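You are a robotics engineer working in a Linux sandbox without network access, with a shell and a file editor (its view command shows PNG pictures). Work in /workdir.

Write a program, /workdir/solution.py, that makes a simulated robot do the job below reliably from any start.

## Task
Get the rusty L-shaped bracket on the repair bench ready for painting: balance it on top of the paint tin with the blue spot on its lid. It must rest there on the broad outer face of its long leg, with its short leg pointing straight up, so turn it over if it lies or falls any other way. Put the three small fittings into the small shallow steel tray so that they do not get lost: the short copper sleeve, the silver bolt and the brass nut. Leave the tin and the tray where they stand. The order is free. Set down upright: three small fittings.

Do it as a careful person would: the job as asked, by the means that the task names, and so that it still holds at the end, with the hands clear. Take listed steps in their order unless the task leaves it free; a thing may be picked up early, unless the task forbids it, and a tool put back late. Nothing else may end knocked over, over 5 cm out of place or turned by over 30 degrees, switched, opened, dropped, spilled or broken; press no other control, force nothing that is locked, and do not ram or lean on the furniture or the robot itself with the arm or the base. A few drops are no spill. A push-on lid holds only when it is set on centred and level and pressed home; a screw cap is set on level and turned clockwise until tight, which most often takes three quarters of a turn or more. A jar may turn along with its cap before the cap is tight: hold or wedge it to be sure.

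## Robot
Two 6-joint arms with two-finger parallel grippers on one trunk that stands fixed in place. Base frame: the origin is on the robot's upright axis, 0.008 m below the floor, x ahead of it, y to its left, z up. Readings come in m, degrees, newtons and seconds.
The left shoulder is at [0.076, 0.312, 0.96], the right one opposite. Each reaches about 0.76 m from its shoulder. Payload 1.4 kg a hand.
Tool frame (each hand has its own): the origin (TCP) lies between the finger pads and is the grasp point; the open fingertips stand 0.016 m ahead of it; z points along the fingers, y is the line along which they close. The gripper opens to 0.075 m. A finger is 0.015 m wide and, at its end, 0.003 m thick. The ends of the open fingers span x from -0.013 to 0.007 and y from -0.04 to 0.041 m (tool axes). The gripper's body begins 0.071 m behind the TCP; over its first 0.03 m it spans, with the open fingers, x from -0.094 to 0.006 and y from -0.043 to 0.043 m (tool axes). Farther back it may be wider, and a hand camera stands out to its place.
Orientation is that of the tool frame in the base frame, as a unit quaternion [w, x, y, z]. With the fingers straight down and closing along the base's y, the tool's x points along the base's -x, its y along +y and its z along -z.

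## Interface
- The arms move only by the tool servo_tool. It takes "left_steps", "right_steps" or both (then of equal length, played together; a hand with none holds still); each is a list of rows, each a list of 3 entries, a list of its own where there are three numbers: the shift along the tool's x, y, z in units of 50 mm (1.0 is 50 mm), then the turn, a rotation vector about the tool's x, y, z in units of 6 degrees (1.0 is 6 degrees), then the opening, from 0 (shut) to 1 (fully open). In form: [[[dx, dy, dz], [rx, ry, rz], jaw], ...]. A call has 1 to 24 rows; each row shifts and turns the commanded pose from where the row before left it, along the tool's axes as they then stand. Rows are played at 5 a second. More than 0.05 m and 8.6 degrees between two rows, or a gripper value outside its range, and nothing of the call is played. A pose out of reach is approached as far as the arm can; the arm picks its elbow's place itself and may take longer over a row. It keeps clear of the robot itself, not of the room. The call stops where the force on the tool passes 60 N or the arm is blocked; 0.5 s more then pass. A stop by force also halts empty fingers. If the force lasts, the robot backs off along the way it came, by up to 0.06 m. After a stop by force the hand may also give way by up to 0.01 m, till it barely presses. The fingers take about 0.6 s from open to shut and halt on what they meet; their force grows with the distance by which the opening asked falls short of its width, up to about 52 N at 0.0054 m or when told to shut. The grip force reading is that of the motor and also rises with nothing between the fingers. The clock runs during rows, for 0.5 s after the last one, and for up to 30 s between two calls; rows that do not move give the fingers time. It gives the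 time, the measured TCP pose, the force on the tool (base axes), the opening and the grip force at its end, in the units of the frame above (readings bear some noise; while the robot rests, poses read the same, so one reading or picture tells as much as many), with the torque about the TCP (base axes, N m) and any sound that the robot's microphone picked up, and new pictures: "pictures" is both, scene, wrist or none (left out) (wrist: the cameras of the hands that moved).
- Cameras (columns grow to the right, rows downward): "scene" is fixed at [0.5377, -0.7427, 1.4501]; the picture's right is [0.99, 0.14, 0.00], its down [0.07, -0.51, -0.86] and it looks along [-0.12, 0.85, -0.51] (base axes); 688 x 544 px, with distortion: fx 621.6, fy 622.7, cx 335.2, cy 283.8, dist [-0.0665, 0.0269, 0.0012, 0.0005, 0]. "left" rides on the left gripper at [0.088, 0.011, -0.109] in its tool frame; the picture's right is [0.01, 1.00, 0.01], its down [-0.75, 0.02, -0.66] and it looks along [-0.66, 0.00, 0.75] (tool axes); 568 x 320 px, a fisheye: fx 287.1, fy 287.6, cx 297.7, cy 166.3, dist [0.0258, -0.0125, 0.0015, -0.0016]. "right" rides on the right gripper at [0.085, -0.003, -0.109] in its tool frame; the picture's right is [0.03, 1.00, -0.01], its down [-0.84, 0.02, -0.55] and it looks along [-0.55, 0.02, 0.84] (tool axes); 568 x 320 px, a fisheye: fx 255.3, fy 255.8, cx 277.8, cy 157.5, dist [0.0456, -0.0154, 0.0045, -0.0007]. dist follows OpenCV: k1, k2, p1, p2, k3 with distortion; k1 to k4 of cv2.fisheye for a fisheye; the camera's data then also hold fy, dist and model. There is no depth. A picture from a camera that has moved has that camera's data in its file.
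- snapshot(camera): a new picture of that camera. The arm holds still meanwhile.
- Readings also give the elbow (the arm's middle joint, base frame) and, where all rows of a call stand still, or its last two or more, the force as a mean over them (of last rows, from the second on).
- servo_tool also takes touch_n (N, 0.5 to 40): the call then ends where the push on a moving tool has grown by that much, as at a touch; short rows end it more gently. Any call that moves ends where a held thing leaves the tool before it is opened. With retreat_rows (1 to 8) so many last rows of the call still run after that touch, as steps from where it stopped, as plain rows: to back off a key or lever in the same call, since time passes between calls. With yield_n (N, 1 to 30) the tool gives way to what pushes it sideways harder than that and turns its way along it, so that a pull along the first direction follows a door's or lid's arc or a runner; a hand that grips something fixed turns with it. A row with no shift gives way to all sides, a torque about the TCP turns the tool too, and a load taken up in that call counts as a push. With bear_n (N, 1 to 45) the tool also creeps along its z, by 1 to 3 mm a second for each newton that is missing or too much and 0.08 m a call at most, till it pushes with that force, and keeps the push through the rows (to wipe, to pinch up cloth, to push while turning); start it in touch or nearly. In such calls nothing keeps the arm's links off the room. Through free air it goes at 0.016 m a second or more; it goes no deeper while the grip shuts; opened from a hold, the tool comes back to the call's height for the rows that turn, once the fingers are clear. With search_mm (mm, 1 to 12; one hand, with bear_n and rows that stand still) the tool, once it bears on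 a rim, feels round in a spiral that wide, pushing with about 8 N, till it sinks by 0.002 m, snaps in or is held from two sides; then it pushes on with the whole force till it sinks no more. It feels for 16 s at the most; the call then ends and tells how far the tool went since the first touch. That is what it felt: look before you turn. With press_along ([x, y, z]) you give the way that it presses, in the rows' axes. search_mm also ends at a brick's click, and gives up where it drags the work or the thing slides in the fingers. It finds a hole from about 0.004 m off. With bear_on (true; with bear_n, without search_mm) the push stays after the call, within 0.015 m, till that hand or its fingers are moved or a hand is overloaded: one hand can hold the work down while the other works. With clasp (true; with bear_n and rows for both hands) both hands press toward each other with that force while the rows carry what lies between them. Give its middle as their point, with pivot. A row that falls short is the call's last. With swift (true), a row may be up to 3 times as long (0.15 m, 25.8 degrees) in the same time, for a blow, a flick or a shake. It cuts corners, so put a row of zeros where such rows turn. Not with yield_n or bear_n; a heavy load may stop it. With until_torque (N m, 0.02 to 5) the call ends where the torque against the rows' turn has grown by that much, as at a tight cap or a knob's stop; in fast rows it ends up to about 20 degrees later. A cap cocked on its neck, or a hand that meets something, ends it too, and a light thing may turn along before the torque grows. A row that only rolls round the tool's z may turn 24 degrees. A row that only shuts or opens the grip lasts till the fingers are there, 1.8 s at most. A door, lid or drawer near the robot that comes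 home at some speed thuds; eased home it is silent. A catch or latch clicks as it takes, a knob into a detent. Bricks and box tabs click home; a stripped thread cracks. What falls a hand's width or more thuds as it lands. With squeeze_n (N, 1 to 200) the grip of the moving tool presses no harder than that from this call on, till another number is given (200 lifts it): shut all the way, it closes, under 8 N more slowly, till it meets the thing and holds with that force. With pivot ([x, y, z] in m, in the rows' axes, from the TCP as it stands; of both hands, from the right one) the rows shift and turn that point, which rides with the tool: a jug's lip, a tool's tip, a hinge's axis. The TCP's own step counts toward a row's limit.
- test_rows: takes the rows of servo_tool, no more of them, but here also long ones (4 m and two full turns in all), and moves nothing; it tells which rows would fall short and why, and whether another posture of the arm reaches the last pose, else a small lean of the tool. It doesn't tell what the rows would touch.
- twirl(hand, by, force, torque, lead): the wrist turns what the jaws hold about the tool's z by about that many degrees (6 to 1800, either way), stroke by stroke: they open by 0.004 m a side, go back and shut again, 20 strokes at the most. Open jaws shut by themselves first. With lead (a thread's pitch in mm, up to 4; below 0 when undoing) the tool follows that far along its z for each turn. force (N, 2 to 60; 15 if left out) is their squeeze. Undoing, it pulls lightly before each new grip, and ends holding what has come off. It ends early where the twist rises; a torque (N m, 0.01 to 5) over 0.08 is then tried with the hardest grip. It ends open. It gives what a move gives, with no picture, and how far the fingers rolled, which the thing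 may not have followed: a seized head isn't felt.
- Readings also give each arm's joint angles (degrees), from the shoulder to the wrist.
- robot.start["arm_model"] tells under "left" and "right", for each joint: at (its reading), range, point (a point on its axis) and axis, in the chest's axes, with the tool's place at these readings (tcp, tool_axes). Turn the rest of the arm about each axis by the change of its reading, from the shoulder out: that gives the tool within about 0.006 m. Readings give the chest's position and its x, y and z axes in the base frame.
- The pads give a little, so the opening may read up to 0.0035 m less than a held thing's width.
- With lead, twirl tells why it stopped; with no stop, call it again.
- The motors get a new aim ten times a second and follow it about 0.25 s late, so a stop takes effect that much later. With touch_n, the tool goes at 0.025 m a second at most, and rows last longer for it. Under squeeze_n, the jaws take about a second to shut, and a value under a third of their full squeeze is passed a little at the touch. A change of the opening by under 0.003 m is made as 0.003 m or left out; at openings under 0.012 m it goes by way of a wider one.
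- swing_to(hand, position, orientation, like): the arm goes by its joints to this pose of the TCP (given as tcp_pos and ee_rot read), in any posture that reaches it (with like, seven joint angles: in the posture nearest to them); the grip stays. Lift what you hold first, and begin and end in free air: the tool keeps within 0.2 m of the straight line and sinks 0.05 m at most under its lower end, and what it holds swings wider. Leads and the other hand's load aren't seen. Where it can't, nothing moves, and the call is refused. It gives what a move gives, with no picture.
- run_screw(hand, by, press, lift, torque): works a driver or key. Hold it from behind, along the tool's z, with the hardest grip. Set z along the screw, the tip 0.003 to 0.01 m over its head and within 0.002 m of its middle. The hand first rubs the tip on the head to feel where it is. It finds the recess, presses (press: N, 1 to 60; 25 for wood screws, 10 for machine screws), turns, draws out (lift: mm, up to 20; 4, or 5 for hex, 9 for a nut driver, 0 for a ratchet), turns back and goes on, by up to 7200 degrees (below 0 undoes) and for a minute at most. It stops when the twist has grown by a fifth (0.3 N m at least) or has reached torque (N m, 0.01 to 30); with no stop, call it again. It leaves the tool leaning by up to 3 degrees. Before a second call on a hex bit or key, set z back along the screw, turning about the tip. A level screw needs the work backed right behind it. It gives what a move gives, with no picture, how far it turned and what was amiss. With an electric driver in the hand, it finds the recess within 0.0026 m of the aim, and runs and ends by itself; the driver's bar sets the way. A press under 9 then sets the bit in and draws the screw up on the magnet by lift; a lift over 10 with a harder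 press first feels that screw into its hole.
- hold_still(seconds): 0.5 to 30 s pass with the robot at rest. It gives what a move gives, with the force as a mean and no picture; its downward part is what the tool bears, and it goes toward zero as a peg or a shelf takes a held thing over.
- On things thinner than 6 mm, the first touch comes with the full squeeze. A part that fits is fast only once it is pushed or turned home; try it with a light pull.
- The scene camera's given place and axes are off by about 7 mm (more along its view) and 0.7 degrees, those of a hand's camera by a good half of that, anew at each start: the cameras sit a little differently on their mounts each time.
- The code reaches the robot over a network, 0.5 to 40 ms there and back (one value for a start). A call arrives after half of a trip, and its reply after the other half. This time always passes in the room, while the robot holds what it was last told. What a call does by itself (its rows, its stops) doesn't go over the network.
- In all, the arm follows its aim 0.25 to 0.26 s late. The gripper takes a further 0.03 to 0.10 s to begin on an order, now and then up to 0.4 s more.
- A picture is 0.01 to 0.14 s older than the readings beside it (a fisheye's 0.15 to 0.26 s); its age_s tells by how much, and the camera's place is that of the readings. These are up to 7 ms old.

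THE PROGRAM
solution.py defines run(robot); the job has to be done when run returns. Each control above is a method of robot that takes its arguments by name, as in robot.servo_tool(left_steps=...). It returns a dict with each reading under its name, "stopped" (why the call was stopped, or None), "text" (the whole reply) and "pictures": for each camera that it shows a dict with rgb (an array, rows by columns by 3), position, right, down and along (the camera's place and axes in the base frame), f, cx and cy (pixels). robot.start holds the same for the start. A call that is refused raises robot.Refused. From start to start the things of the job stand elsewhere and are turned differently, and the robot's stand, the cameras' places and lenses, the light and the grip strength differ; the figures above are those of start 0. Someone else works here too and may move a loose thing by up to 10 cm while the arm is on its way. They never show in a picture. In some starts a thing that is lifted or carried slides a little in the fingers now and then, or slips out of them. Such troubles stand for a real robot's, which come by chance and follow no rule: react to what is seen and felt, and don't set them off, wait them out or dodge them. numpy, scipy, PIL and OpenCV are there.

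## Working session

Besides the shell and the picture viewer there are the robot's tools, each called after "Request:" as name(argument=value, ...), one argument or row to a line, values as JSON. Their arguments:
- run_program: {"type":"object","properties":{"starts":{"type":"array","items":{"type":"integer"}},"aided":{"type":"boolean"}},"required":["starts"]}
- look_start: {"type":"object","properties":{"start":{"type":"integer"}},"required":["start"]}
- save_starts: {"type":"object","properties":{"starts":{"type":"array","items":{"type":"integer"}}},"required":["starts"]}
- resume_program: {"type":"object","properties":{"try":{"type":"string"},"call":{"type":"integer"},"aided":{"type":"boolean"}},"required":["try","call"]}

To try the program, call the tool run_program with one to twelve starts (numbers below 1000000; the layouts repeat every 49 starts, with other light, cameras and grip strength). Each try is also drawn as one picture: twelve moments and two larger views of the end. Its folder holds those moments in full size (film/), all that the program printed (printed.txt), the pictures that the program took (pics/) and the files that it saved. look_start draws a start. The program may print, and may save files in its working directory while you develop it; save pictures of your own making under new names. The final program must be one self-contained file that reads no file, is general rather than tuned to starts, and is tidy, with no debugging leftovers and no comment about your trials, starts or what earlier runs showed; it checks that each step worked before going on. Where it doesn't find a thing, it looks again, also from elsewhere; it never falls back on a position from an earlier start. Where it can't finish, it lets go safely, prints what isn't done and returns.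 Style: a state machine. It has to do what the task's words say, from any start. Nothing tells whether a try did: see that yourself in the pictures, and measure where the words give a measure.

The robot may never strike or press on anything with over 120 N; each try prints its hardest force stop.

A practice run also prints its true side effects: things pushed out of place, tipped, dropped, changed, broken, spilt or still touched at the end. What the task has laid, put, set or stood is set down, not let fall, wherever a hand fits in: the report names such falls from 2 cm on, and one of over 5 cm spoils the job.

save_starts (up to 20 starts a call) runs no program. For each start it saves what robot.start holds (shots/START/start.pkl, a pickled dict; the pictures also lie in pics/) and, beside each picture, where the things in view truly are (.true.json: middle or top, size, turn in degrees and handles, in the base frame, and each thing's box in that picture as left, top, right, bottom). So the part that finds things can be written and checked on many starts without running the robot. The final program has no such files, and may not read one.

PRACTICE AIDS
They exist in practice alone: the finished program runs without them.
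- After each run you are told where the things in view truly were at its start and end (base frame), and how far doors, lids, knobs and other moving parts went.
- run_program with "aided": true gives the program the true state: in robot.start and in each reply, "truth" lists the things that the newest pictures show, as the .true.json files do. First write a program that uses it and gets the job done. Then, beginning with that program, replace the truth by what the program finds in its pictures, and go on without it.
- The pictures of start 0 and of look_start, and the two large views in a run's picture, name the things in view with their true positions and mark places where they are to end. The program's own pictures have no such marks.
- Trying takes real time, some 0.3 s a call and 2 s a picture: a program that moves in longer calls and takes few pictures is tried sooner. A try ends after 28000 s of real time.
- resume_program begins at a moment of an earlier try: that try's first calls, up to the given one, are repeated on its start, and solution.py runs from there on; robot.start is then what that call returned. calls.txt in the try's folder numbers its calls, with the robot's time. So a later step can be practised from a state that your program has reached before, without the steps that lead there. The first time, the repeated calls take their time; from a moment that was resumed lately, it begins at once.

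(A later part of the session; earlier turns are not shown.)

View /workdir/v/a.png

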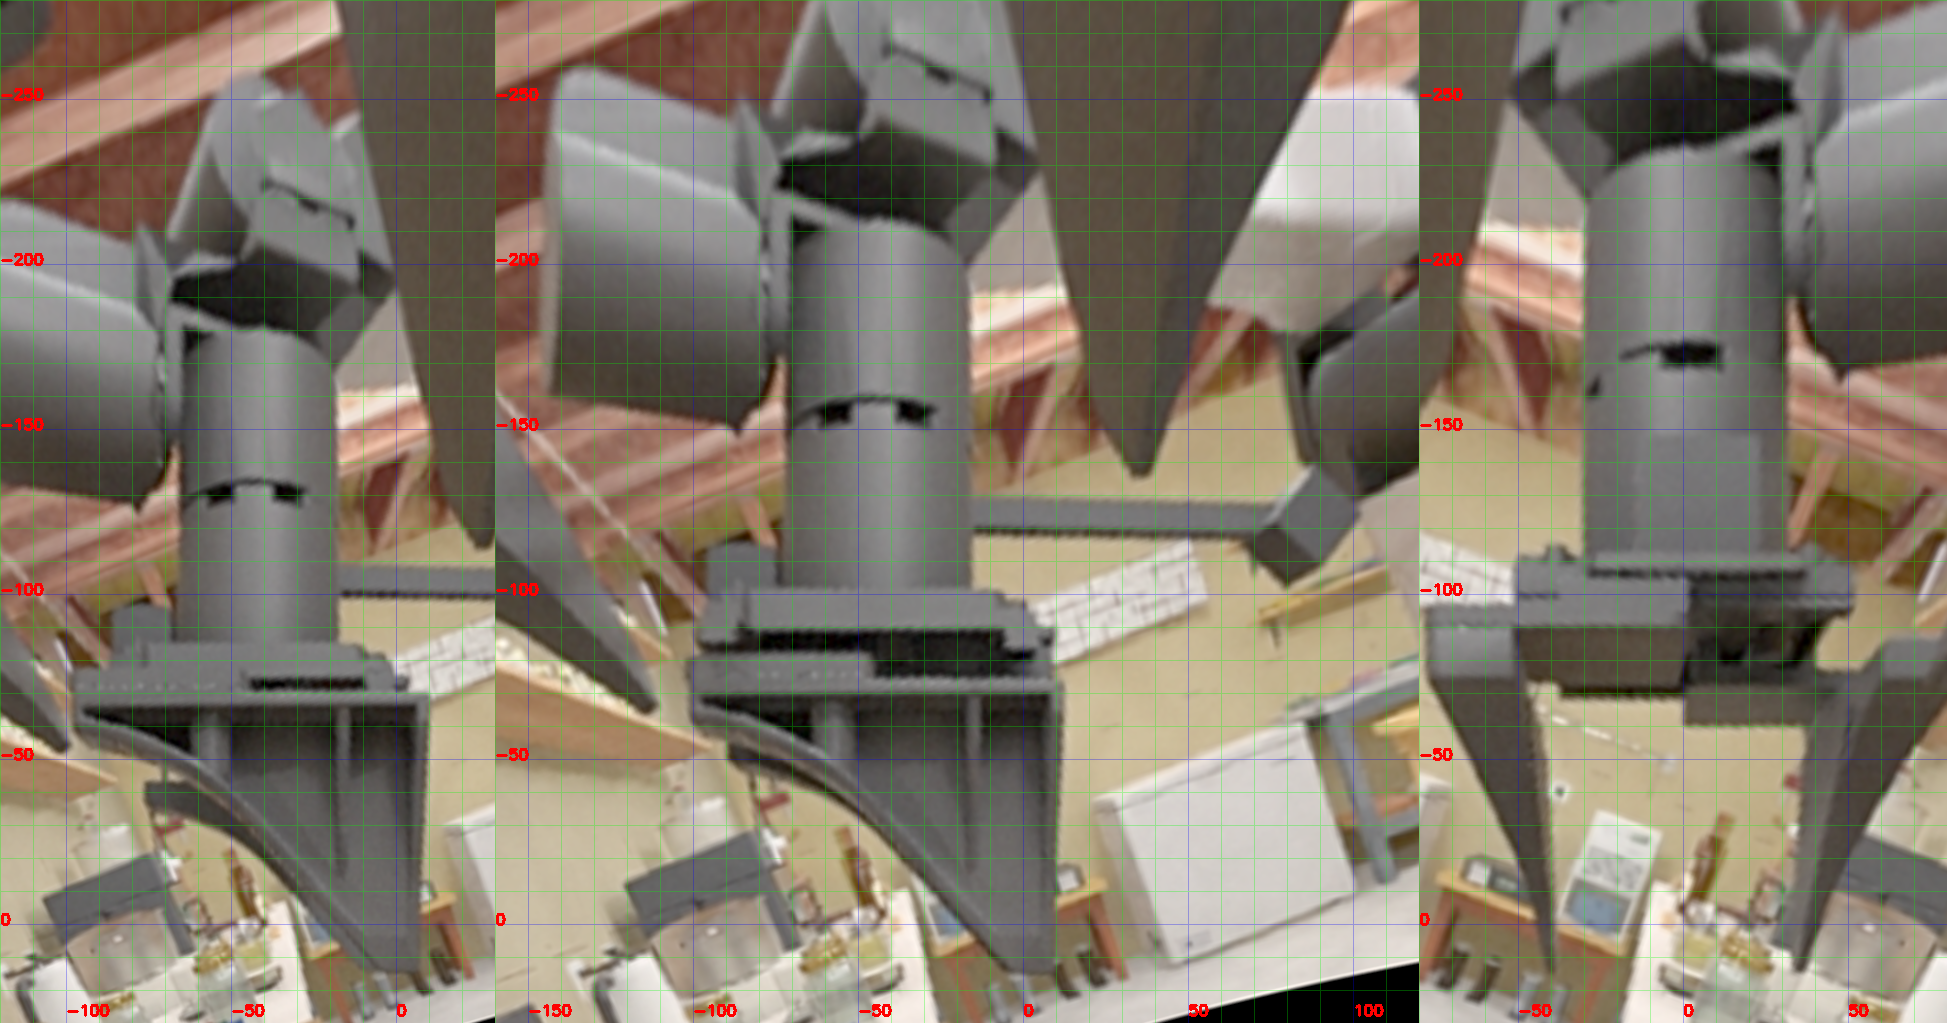

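```bash
cd /workdir; ls; cat xlib.py
```

```text
handpics.pkl
mont.py
pics
runs
shots
solution.py
start0
summ.py
v
x1.py
xba.py
xfit.py
xlib.py
xshow.py
xtruth.py
import numpy as np, pickle, time
from scipy.spatial.transform import Rotation as Ro
def q2R(q): return Ro.from_quat([q[1],q[2],q[3],q[0]]).as_matrix()
def R2q(R):
    q=Ro.from_matrix(R).as_quat(); return [float(q[3]),float(q[0]),float(q[1]),float(q[2])]
def toolR(yaw,pitch,roll=0):
    return (Ro.from_euler('z',yaw,degrees=True)*Ro.from_euler('y',180-pitch,degrees=True)*Ro.from_euler('z',roll,degrees=True)).as_matrix()
LOG=[]
class H:
    def __init__(s,robot,side):
        s.r=robot;s.side=side;s.last=robot.start;s.cp,s.cR=s.p.copy(),s.R.copy()
    @property
    def p(s): return np.array(s.last[s.side+'_tcp_pos'])
    @property
    def R(s): return q2R(s.last[s.side+'_ee_rot'])
    def rec(s,tag):
        d=dict(s.last);d['tag']=tag;d['side']=s.side;d['cp']=s.cp.copy();d['cR']=s.cR.copy();LOG.append(d)
        e=Ro.from_matrix(s.R@s.cR.T).as_rotvec(degrees=True)
        print(tag,s.side,'t',s.last['time_s'],'p',s.p,'err mm',np.round((s.p-s.cp)*1000,1),'deg',np.round(e,1),'F',s.last[s.side+'_ft_force'],'w',s.last[s.side+'_grip_width'],s.last['stopped'])
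    def go(s,p,R=None,jaw=1,step=0.03,hold=0,tag='',**kw):
        p=np.array(p,float);R=s.cR if R is None else R
        rv=Ro.from_matrix(s.cR.T@R).as_rotvec()
        n=max(1,int(np.ceil(max(np.linalg.norm(p-s.cp)/step,np.degrees(np.linalg.norm(rv))/6))))
        rows=[]
        for i in range(n):
            Ri=s.cR@Ro.from_rotvec(rv*i/n).as_matrix()
            rows.append([list(map(float,Ri.T@(p-s.cp)/n/0.05)),list(map(float,np.degrees(rv)/n/6)),jaw])
        rows+=[[[0,0,0],[0,0,0],jaw]]*hold
        pics=kw.pop('pictures',None)
        while rows:
            k=dict(kw)
            if len(rows)<=24 and pics: k['pictures']=pics
            s.last=s.r.servo_tool(**{s.side+'_steps':rows[:24]},**k);rows=rows[24:]
            if s.last['stopped']: break
        s.cp,s.cR=p,R
        s.rec(tag)
        return s.last
def save(): pickle.dump(LOG,open('log.pkl','wb'))
def rx(a): c,s=np.cos(a),np.sin(a); return np.array([[1,0,0],[0,c,-s],[0,s,c]])
def ry(a): c,s=np.cos(a),np.sin(a); return np.array([[c,0,s],[0,1,0],[-s,0,c]])
def rz(a): c,s=np.cos(a),np.sin(a); return np.array([[c,-s,0],[s,c,0],[0,0,1]])
def fkp(side,q,P):
    sg=-1 if side=='left' else 1
    q=np.radians(q);Z=rz(sg*q[0]);ez=np.array([0,0,1.])
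    p=np.array([0.0602,-sg*0.3,0.96])+Z@[P[0],0,0]
    p=p+Z@ry(q[1])@ez*P[1]
    p=p+Z@ry(q[1]+q[3])@[P[2],0,P[3]]
    R=Z@ry(q[1]+q[3]+q[4])
    p=p+R@[P[7],0,P[4]]
    R=R@rx(sg*(q[5]-np.pi/2))@rz(sg*q[6])
    return p+R@[P[5],P[8],P[6]],R
PP=[0.02,0.264,-0.06,0.245,0.0738,0.044,0.1665,0,0]
def fk(side,q): return fkp(side,q,PP)
def ik(side,p,R):
    sg=-1 if side=='left' else 1
    w=np.array(p)-R@[0.044,0,0.1665]-[0.06,-sg*0.3,0.96]
    az=np.arctan2(w[1],w[0]);M=rz(-az)@R
    pit=np.arctan2(M[0,2],M[2,2])%(2*np.pi);yw=-np.arcsin(M[1,2]);ro=np.arctan2(M[1,0],M[1,1])
    r=np.hypot(w[0],w[1])-0.02-0.0738*np.sin(pit);h=w[2]-0.0738*np.cos(pit)
    a,b=0.264,np.hypot(0.06,0.245);c=(r*r+h*h-a*a-b*b)/(2*a*b)
    if abs(c)>1: return None
    e=np.arccos(c);q2=np.arctan2(r,h)-np.arctan2(b*np.sin(e),a+b*np.cos(e));q4=e+np.arctan2(0.06,0.245)
    q=np.degrees([sg*az,q2,0,q4,pit-q2-q4,np.pi/2+sg*yw,sg*ro])
    lo=np.array([-148,-88,-5,2,-88,2,-118])+2;hi=np.array([173,118,5,175,88,178,118])-2
    return q if (q>lo).all() and (q<hi).all() else None
def swing(h,p,R,tag='',pictures='wrist',jaw=1):
    q=ik(h.side,p,R)
    if q is None: print('unreach',p);return
    try: h.last=h.r.swing_to(hand=h.side,position=list(map(float,p)),orientation=R2q(R),like=list(map(float,q)))
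    except h.r.Refused as e: print('refused',e);return
    h.cp,h.cR=np.array(p,float),R
    return h.go(p,R,jaw=jaw,tag=tag,pictures=pictures)
```

```bash
cd /workdir; cat xba.py; cat xfit.py; cat xtruth.py; cat mont.py; cat x1.py
```

```text
from xlib import *
import cv2,sys
from scipy.optimize import least_squares
from scipy.sparse import lil_matrix
def Kof(p): return np.array([[p['f'],0,p['cx']],[0,p['fy'],p['cy']],[0,0,1.]])
def bearings(p,uv):
    uv=np.asarray(uv,float).reshape(-1,2)
    if p['model']=='fisheye':
        m=(uv-[p['cx'],p['cy']])/[p['f'],p['fy']];td=np.linalg.norm(m,axis=1);t=td.copy();k=p['dist']
        for _ in range(8): t=td/(1+k[0]*t**2+k[1]*t**4+k[2]*t**6+k[3]*t**8)
        return np.c_[m/np.maximum(td,1e-9)[:,None]*np.sin(t)[:,None],np.cos(t)]
    m=cv2.undistortPoints(uv[:,None],Kof(p),np.array(p['dist'],float))[:,0];b=np.c_[m,np.ones(len(m))];return b/np.linalg.norm(b,axis=1)[:,None]
def projc(p,X):
    X=np.asarray(X,float).reshape(-1,3)
    if p['model']=='fisheye':
        r=np.hypot(X[:,0],X[:,1]);t=np.arctan2(r,X[:,2]);k=p['dist'];td=t*(1+k[0]*t**2+k[1]*t**4+k[2]*t**6+k[3]*t**8)
        return X[:,:2]*(td/np.maximum(r,1e-9))[:,None]*[p['f'],p['fy']]+[p['cx'],p['cy']]
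    return cv2.projectPoints(X,np.zeros(3),np.zeros(3),Kof(p),np.array(p['dist'],float))[0][:,0]
def camR(p):
    U,_,V=np.linalg.svd(np.c_[p['right'],p['down'],p['along']]);return U@V
def load(run):
    L=pickle.load(open(run+'/log.pkl','rb'));V=[]
    for i,d in enumerate(L):
        for c,p in d['pictures'].items():
            if c!='scene': V.append(dict(i=i,side=c,pic=p,R=camR(p),t=np.array(p['position']),q=np.array(d[c+'_joint angles']),tp=np.array(d[c+'_tcp_pos']),tR=q2R(d[c+'_ee_rot']),F=d[c+'_ft_force'],w=d[c+'_grip_width'],tag=d['tag']))
    return L,V
def tracks(V):
    sift=cv2.SIFT_create(1500,contrastThreshold=0.015,enable_precise_upscale=True)
    for v in V:
        g=cv2.cvtColor(v['pic']['rgb'],cv2.COLOR_RGB2GRAY)
        k,d=sift.detectAndCompute(g,None);v['uv']=np.array([x.pt for x in k]);d=np.sqrt(d/d.sum(1,keepdims=True));v['d']=d;v['b']=bearings(v['pic'],v['uv'])
    par={}
    def find(a):
        while par.setdefault(a,a)!=a: a=par[a]
        return a
    for a in range(len(V)):
        for b in range(a):
            A,B=V[a],V[b];S=A['d']@B['d'].T;j=S.argmax(1);s1=S.max(1);S2=S.copy();S2[np.arange(len(j)),j]=-1
            ok=(np.sqrt(np.maximum(1-s1,0))<0.78*np.sqrt(1-S2.max(1)))&(S.argmax(0)[j]==np.arange(len(j)))
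            i=np.where(ok)[0];j=j[ok]
            if A['side']==B['side']:
                k=np.linalg.norm(A['uv'][i]-B['uv'][j],axis=1)>2;i,j=i[k],j[k]
            k=(A['b'][i,2]>0.3)&(B['b'][j,2]>0.3);i,j=i[k],j[k]
            if len(i)<15: continue
            E,m=cv2.findEssentialMat(A['b'][i,:2]/A['b'][i,2:],B['b'][j,:2]/B['b'][j,2:],np.eye(3),cv2.RANSAC,0.999,0.004)
            if m is None or m.sum()<15: continue
            for x,y in zip(i[m[:,0]>0],j[m[:,0]>0]): par[find((a,x))]=find((b,y))
    T={}
    for k in list(par): T.setdefault(find(k),[]).append(k)
    return [t for t in T.values() if len(t)>=3 and len({a for a,_ in t})==len(t)]
def skew(v):
    S=np.zeros(v.shape[:-1]+(3,3));S[...,0,1]=-v[...,2];S[...,0,2]=v[...,1];S[...,1,0]=v[...,2];S[...,1,2]=-v[...,0];S[...,2,0]=-v[...,1];S[...,2,1]=v[...,0];return S
def ba(V,T,posefn,sig,iters=25,x=None):
    vi=np.array([a for t in T for a,_ in t]);pi=np.array([k for k,t in enumerate(T) for _ in t]);b=np.array([V[a]['b'][j] for t in T for a,j in t])
    x=np.zeros(len(sig)) if x is None else x.copy();R,t=posefn(x);n=len(T);m=len(V)
    d=np.einsum('nij,nj->ni',R[vi],b);P=np.eye(3)-d[:,:,None]*d[:,None,:]
    A=np.zeros((n,3,3));c=np.zeros((n,3));np.add.at(A,pi,P+1e-3*np.eye(3));np.add.at(c,pi,np.einsum('nij,nj->ni',P,t[vi])+1e-3*(t[vi]+0.8*d));X=np.linalg.solve(A,c[...,None])[...,0]
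    for it in range(iters):
        R,t=posefn(x);D=np.zeros((m,6,len(x)))
        for k in range(len(x)):
            y=x.copy();y[k]+=1e-5;R2,t2=posefn(y);D[:,:3,k]=Ro.from_matrix(R2@R.transpose(0,2,1)).as_rotvec()/1e-5;D[:,3:,k]=(t2-t)/1e-5
        D=D.reshape(m*6,-1)
        d=np.einsum('nij,nj->ni',R[vi],b);u=X[pi]-t[vi];l=np.linalg.norm(u,axis=1);u/=l[:,None];r=(u-d)*270
        e=np.linalg.norm(r,axis=1);cc=max(0.7,20*0.7**it);w=1/(1+(e/cc)**2)/max(0.4,cc/2)**2
        JX=(np.eye(3)-u[:,:,None]*u[:,None,:])*270/l[:,None,None];JC=np.concatenate([skew(d)*270,-JX],2)
        U=np.zeros((m,6,6));np.add.at(U,vi,np.einsum('n,nij,nik->njk',w,JC,JC));gc=np.zeros((m,6));np.add.at(gc,vi,np.einsum('n,nij,ni->nj',w,JC,r))
        Vv=np.zeros((n,3,3))+np.eye(3)*1;np.add.at(Vv,pi,np.einsum('n,nij,nik->njk',w,JX,JX));gx=np.zeros((n,3));np.add.at(gx,pi,np.einsum('n,nij,ni->nj',w,JX,r))
        W=np.zeros((n,m,6,3));W[pi,vi]=np.einsum('n,nij,nik->njk',w,JC,JX);W=W.reshape(n,m*6,3);Vi=np.linalg.inv(Vv);Y=W@Vi
        from scipy.linalg import block_diag
        S=block_diag(*U)-np.tensordot(Y,W,([0,2],[0,2]));g=gc.ravel()-np.einsum('nij,nj->i',Y,gx)
        Hh=D.T@S@D+np.diag(1/sig**2)
        dx=-np.linalg.solve(Hh,D.T@g+x/sig**2);x+=dx
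        dX=-np.einsum('nij,nj->ni',Vi,gx+np.einsum('nij,i->nj',W,D@dx));X+=dX*np.minimum(1,0.3/np.maximum(np.linalg.norm(dX,axis=1),1e-9))[:,None]
    print('obs',len(e),'median px %.3f'%np.median(e),'inl<1 %.2f'%(e<1).mean())
    return x,X,(vi,pi,e),np.sqrt(np.diag(np.linalg.inv(Hh)))
def freefn(V):
    R0=np.array([v['R'] for v in V]);t0=np.array([v['t'] for v in V])
    def f(x):
        x=x.reshape(-1,6);return Ro.from_rotvec(x[:,:3]).as_matrix()@R0,t0+x[:,3:]
    return f,np.tile([0.06]*3+[0.006]*3,len(V))
if __name__=='__main__':
    np.set_printoptions(suppress=True,precision=1,linewidth=150)
    L,V=load(sys.argv[1]);T=tracks(V);print(len(T))
    f,sig=freefn(V);x,X,(vi,pi,e),sd=ba(V,T,f,sig);R,t=f(x)
    for k,v in enumerate(V):
        dR=R[k]@v['R'].T;tp=t[k]+dR@(v['tp']-v['t'])
        print(v['i'],v['side'][0],(vi==k).sum(),v['q'][[0,1,3,4,5,6]].round(),'rot(tool)',np.degrees(v['tR'].T@x[6*k:6*k+3]),'dcam',x[6*k+3:6*k+6]*1000,'dtcp',(tp-v['tp'])*1000)
    pickle.dump((V,T,R,t,X),open(sys.argv[1]+'/ba.pkl','wb'))
from xba import *
np.set_printoptions(suppress=True,precision=2,linewidth=170)
def chain(side,q):
    "joint points, axes (base) for nominal readings"
    sg=-1 if side=='left' else 1
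    q=np.radians(q);Z=rz(sg*q[0]);ez=np.array([0,0,1.])
    p0=np.array([0.06,-sg*0.3,0.96]);p1=p0+Z@[0.02,0,0];p2=p1+Z@ry(q[1])@ez*0.264;p3=p2+Z@ry(q[1]+q[3])@[-0.06,0,0.245]
    R=Z@ry(q[1]+q[3]+q[4]);p4=p3+R@ez*0.0738;R5=R@rx(sg*(q[5]-np.pi/2));R6=R5@rz(sg*q[6])
    P=np.array([p0,p1,p2,p3,p4,p4]);A=np.array([ez,Z[:,1],Z[:,1],Z[:,1],R[:,0],R5[:,2]])
    F=np.array([np.eye(3),Z,Z@ry(q[1]),Z@ry(q[1]+q[3]),R,R5])
    com=[(1,1.2,(p1+p2)/2),(2,0.85,(p2+p3)/2),(3,0.46,p4-R[:,0]*0.05),(4,0.35,p4),(5,0.6,p4+R6@[0,0,0.07])]
    tau=np.array([sum(A[j]@np.cross(c-P[j],[0,0,-9.81*m]) for k,m,c in com if k>=j) for j in range(6)])
    return P,A,F,tau,R6,np.array([sg*q[0],q[1],q[3],q[4],sg*(q[5]-np.pi/2),sg*q[6]])
def tw(a,p,t): return np.r_[a,np.cross(a,t-p)]
def basis(v,terms):
    P,A,F,tau,R6,q=chain(v['side'],v['q']);t=v['t'];B=[];S=[];N=[]
    def add(n,b,s): B.append(b);S.append(s);N.append(n)
    for j in range(6):
        if 'off' in terms: add(f'off{j}',tw(A[j],P[j],t),0.03)
        if 'flex' in terms and 0<j<5: add(f'flex{j}',tw(A[j],P[j],t)*tau[j],0.005 if j<3 else 0.03)
        if 'gain' in terms: add(f'gain{j}',tw(A[j],P[j],t)*(q[j]-[0,.3,1.3,1,0,0][j]),0.02)
        if 'bl' in terms:
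            Fv=np.array(v['F']);tq=A[j]@(np.cross(v['tp']-P[j],Fv)+v['M'])
            add(f'bl{j}',tw(A[j],P[j],t)*np.tanh(tq/[.3,.3,.3,.05,.05,.03][j]),0.005)
        if 'geo' in terms:
            for k in range(3):
                if abs(F[j][:,k]@A[j])<0.9: add(f'tilt{j}{k}',tw(F[j][:,k],P[j],t),0.01)
        if 'len' in terms:
            for k in range(3): add(f'len{j}{k}',np.r_[0,0,0,F[j][:,k]],0.002)
    if 'rollg' in terms:
        add('rgx',tw(A[5],P[5],t)*R6[2,0],0.03);add('rgy',tw(A[5],P[5],t)*R6[2,1],0.03)
    for k in range(3): add(f'mr{k}',np.r_[R6[:,k],0,0,0],0.007)
    for k in range(3): add(f'mt{k}',np.r_[0,0,0,R6[:,k]],0.003)
    return np.array(B).T,np.array(S),N
def kinfn(V,terms):
    Bs=[basis(v,terms) for v in V];n=len(Bs[0][1]);D=np.zeros((len(V),6,2*n))
    for k,v in enumerate(V):
        o=0 if v['side']=='left' else n;D[k,:,o:o+n]=Bs[k][0]
    f0,_=freefn(V)
    return (lambda x:f0((D@x).ravel())),np.tile(Bs[0][1],2),Bs[0][2]
if __name__=='__main__':
    V,T,R,t,X=pickle.load(open(sys.argv[1]+'/ba.pkl','rb'))
    L=pickle.load(open(sys.argv[1]+'/log.pkl','rb'))
    for v in V: v['M']=np.array(L[v['i']][v['side']+'_moment'])
    for terms in sys.argv[2:]:
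        print(terms,end=' ');f,sig,N=kinfn(V,terms.split(','));x,X,_,sd=ba(V,T,f,sig,18)
        n=len(N)
        for o in (0,n): print('   ',' '.join(f"{N[k]}={x[o+k]*(1000 if N[k][:2] in('mt','le') else 57.3):.2f}" for k in range(n) if abs(x[o+k])>2*sd[o+k]))
from xba import *
import json
def truth(s):
    T={}
    for c in ['left','right','scene']:
        for x in json.load(open(f'shots/{s}/pics/000_{c}.true.json'))['things']:
            if 'centre' in x: T[x['name']]=x
            elif x['name'] not in T: T[x['name']]=dict(x,centre=x['top'])
    return T
REF={}
def benchframe(T):
    z=T['bedroom paint tin']['foot_top_z'][0]
    pts=[(np.array(T[k]['centre'][:2]),REF[k][:2]) for k in REF if k in T]
    yaw=None
    for k,o in (('wire wheel',90),('paint shaker start button',0),('ultrasonic cleaner start button',0),('wire wheel switch',-90)):
        if k in T: yaw=np.arctan2(T[k]['axis'][1],T[k]['axis'][0])+np.radians(o)
    if len(pts)>1:
        a=np.array([p[0] for p in pts])@[1,1j];b=np.array([p[1] for p in pts])@[1,1j]
        if np.abs(b-b.mean()).max()>0.12: yaw=np.angle(((a-a.mean())*np.conj(b-b.mean())).sum())
    if yaw is None: return None
    R=rz(yaw);o=np.mean([a-R[:2,:2]@b for a,b in pts],0)
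    return np.r_[o,z],R
_R=rz(np.radians(4.0))
for k,c in {'paint shaker start button':[0.694,0.186,0.958],'wire wheel':[0.638,-0.505,1.058],'wire wheel switch':[0.562,-0.657,0.953],'paint shaker door':[0.686,0.259,1.113],'shredder switch':[0.688,0.556,1.066]}.items():
    REF[k]=_R.T@(np.array(c)-[0.694,0.186,0.908])
REF['ultrasonic cleaner start button']=np.array([0.008,-0.33,0.04])
def scenecam(s):
    d=pickle.load(open(f'shots/{s}/start.pkl','rb'));p=d['pictures']['scene'];R0=camR(p);t0=p['position']
    th=[x for x in json.load(open(f'shots/{s}/pics/000_scene.true.json'))['things'] if x.get('tilt')==0 and 'box' in x]
    C=np.array([[a,b,c] for a in(-.5,.5) for b in(-.5,.5) for c in(-.5,.5)])
    def f(x):
        R=Ro.from_rotvec(x[:3]).as_matrix()@R0;r=[x[:3]/0.012,x[3:]/0.007]
        for o in th:
            uv=projc(p,((C*o['size'])@rz(np.radians(o['yaw'])).T+o['centre']-t0-x[3:])@R);r.append((np.r_[uv.min(0),uv.max(0)]-o['box'])/0.5)
        return np.concatenate(r)
    r=least_squares(f,np.zeros(6),loss='soft_l1');x=r.x
    return d,p,Ro.from_rotvec(x[:3]).as_matrix()@R0,t0+x[3:],x,np.median(np.abs(r.fun[6:]))*.5
if __name__=='__main__':
    np.set_printoptions(suppress=True,precision=3,linewidth=170)
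    print(REF)
    import collections;A=collections.defaultdict(list)
    for s in range(60):
        T=truth(s);b=benchframe(T)
        if b is None: continue
        for k,x in T.items(): A[k].append(b[1].T@(np.array(x['centre'])-b[0]))
        A['robot'].append(b[1].T@(-b[0]))
    for k,v in A.items(): print(k,len(v),np.min(v,0),np.max(v,0))
    for s in range(6): print(scenecam(s)[4:])
import cv2,numpy as np,sys
def mont(files,cols,out,scale=1.0,labels=None):
    ims=[]
    for i,f in enumerate(files):
        im=cv2.imread(f) if isinstance(f,str) else f.copy()
        if scale!=1: im=cv2.resize(im,None,fx=scale,fy=scale,interpolation=cv2.INTER_AREA if scale<1 else cv2.INTER_CUBIC)
        if labels: cv2.putText(im,str(labels[i]),(4,16),0,0.55,(0,255,255),2)
        ims.append(im)
    H=max(i.shape[0] for i in ims); W=max(i.shape[1] for i in ims)
    rows=(len(ims)+cols-1)//cols
    o=np.zeros((rows*H,cols*W,3),np.uint8)
    for k,im in enumerate(ims):
        r,c=divmod(k,cols); o[r*H:r*H+im.shape[0],c*W:c*W+im.shape[1]]=im
    cv2.imwrite(out,o)
if __name__=='__main__':
    for k in range(0,49,6):
        ss=list(range(k,min(k+6,54)))
        mont([f'shots/{s}/pics/000_scene.png' for s in ss],3,f'v/sc{k}.png',1.0,ss)
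def run(robot):
    LOG.append(dict(robot.start,tag='start'))
    L=H(robot,'left');Rr=H(robot,'right')
    for h in (L,Rr):
        if h.p[2]<1: h.go([h.p[0],h.p[1],1.01],tag='up')
    for h,sg in ((L,1),(Rr,-1)):
        for az,r,z,pit,roll in [(25,0.28,1.10,25,0),(-5,0.30,1.13,33,0),(-35,0.34,1.10,25,0),(-20,0.45,1.08,35,0),(-10,0.42,1.1,55,0),(-10,0.38,1.13,36,50),(-10,0.38,1.13,36,100),(-10,0.38,1.13,36,-50),(-10,0.38,1.13,36,-100)]:
            a=np.radians(az*sg)
            swing(h,[0.06+r*np.cos(a),0.3*sg+r*np.sin(a),z],toolR(az*sg,pit,roll*sg),'v')
        swing(h,[0.33,0.35*sg,1.10],toolR(10*sg,25),'park',pictures=None)
    swing(Rr,[0.36,-0.2,1.12],toolR(45,60),'cam')
    swing(Rr,[0.33,-0.02,1.18],toolR(88,66),'cam')
    for jaw in (1,0.3):
        for roll in (0,30,70,110,-30,-60,-100):
            p,R=fk('left',[30,0,0,78,77,90,roll])
            swing(L,p,R,'obj',pictures='wrist' if roll==0 else None,jaw=jaw)
            Rr.go(Rr.cp,tag='shot',pictures='wrist')
    save()
```

View /workdir/start0/pics/000_scene.png

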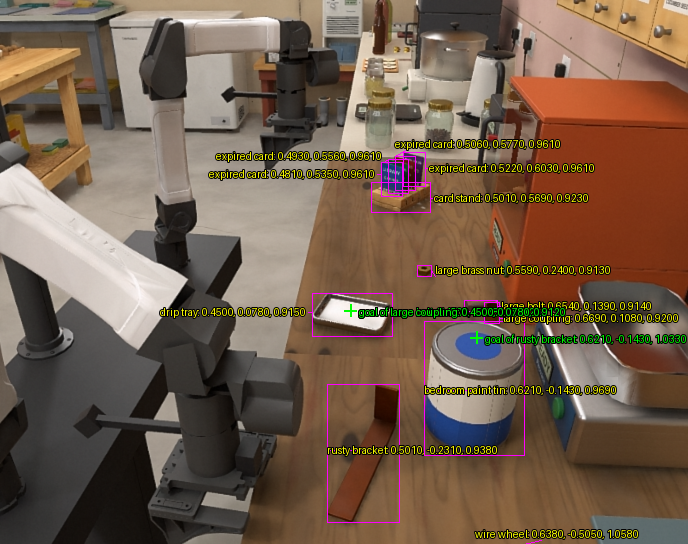

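```bash
cd /workdir; cat xshow.py; python xshow.py runs/006_start0; ls runs; cat shots/0/pics/000_scene.true.json | head -c 3500
```

```text
import pickle,cv2,sys
from mont import mont
L=pickle.load(open(sys.argv[1]+'/log.pkl','rb'))
ims=[];lb=[]
for i,d in enumerate(L[1:],1):
    for c,p in d['pictures'].items():
        if c!='scene': ims.append(p['rgb'][::-1,::-1,::-1]);lb.append(f'{i}{c[0]}')
mont(ims,4,'v/a.png',0.88,lb)
004_start0
005_start0
006_start0
006_start2
006_start5
006_start8
007_start21
008_start21
{"time_s": 0.0, "things": [{"name": "rusty bracket", "centre": [0.501, -0.231, 0.938], "size": [0.16, 0.03, 0.06], "yaw": -104.0, "tilt": 0, "foot_top_z": [0.908, 0.968], "box": [327, 384, 399, 522]}, {"name": "bedroom paint tin", "centre": [0.621, -0.143, 0.969], "size": [0.106, 0.106, 0.122], "yaw": 164.0, "tilt": 0, "foot_top_z": [0.908, 1.03], "box": [424, 321, 524, 455]}, {"name": "large bolt", "centre": [0.654, 0.139, 0.914], "size": [0.054, 0.017, 0.015], "yaw": 21.0, "tilt": 4, "foot_top_z": [0.905, 0.923], "box": [464, 300, 497, 311]}, {"name": "drip tray", "top": [0.45, 0.078, 0.912], "size": [0.108, 0.073], "yaw": -11.0}, {"name": "large brass nut", "centre": [0.559, 0.24, 0.913], "size": [0.024, 0.021, 0.01], "yaw": 140.0, "tilt": 0, "foot_top_z": [0.908, 0.918], "box": [417, 265, 431, 276]}, {"name": "large coupling", "centre": [0.669, 0.108, 0.92], "size": [0.023, 0.023, 0.024], "yaw": -108.0, "tilt": 0, "foot_top_z": [0.908, 0.931], "box": [484, 302, 499, 323]}, {"name": "expired card", "centre": [0.481, 0.535, 0.961], "size": [0.054, 0.001, 0.086], "yaw": -31.0, "tilt": 4, "foot_top_z": [0.918, 1.004], "box": [381, 162, 402, 196]}, {"name": "expired card", "centre": [0.493, 0.556, 0.961], "size": [0.054, 0.001, 0.086], "yaw": -31.0, "tilt": 4,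 "foot_top_z": [0.918, 1.004], "box": [388, 159, 408, 193]}, {"name": "expired card", "centre": [0.506, 0.577, 0.961], "size": [0.054, 0.001, 0.086], "yaw": -31.0, "tilt": 4, "foot_top_z": [0.918, 1.004], "box": [395, 156, 415, 190]}, {"name": "card stand", "centre": [0.501, 0.569, 0.923], "size": [0.08, 0.12, 0.03], "yaw": -31.0, "tilt": 0, "foot_top_z": [0.908, 0.938], "box": [371, 182, 430, 212]}, {"name": "expired card", "centre": [0.522, 0.603, 0.961], "size": [0.054, 0.001, 0.086], "yaw": -31.0, "tilt": 4, "foot_top_z": [0.918, 1.004], "box": [403, 152, 425, 186]}, {"name": "drip tray", "centre": [0.45, 0.078, 0.915], "size": [0.113, 0.079, 0.014], "yaw": -11.0, "tilt": 0, "foot_top_z": [0.908, 0.922], "box": [312, 293, 392, 336]}, {"name": "wire wheel", "centre": [0.638, -0.505, 1.058], "moves": "turns", "axis": [0.07, -1.0, 0.0], "pivot": [0.638, -0.505, 1.058], "now": 0.0, "shut_open": [0.0, 360.0], "box": [475, 555, 608, 574]}, {"name": "wire wheel switch", "centre": [0.562, -0.657, 0.953], "handles": [[0.556, -0.657, 0.95]], "moves": "turns", "axis": [-0.07, 1.0, 0.0], "pivot": [0.573, -0.656, 0.958], "now": -0.0, "shut_open": [0.0, 50.0]}]}
```

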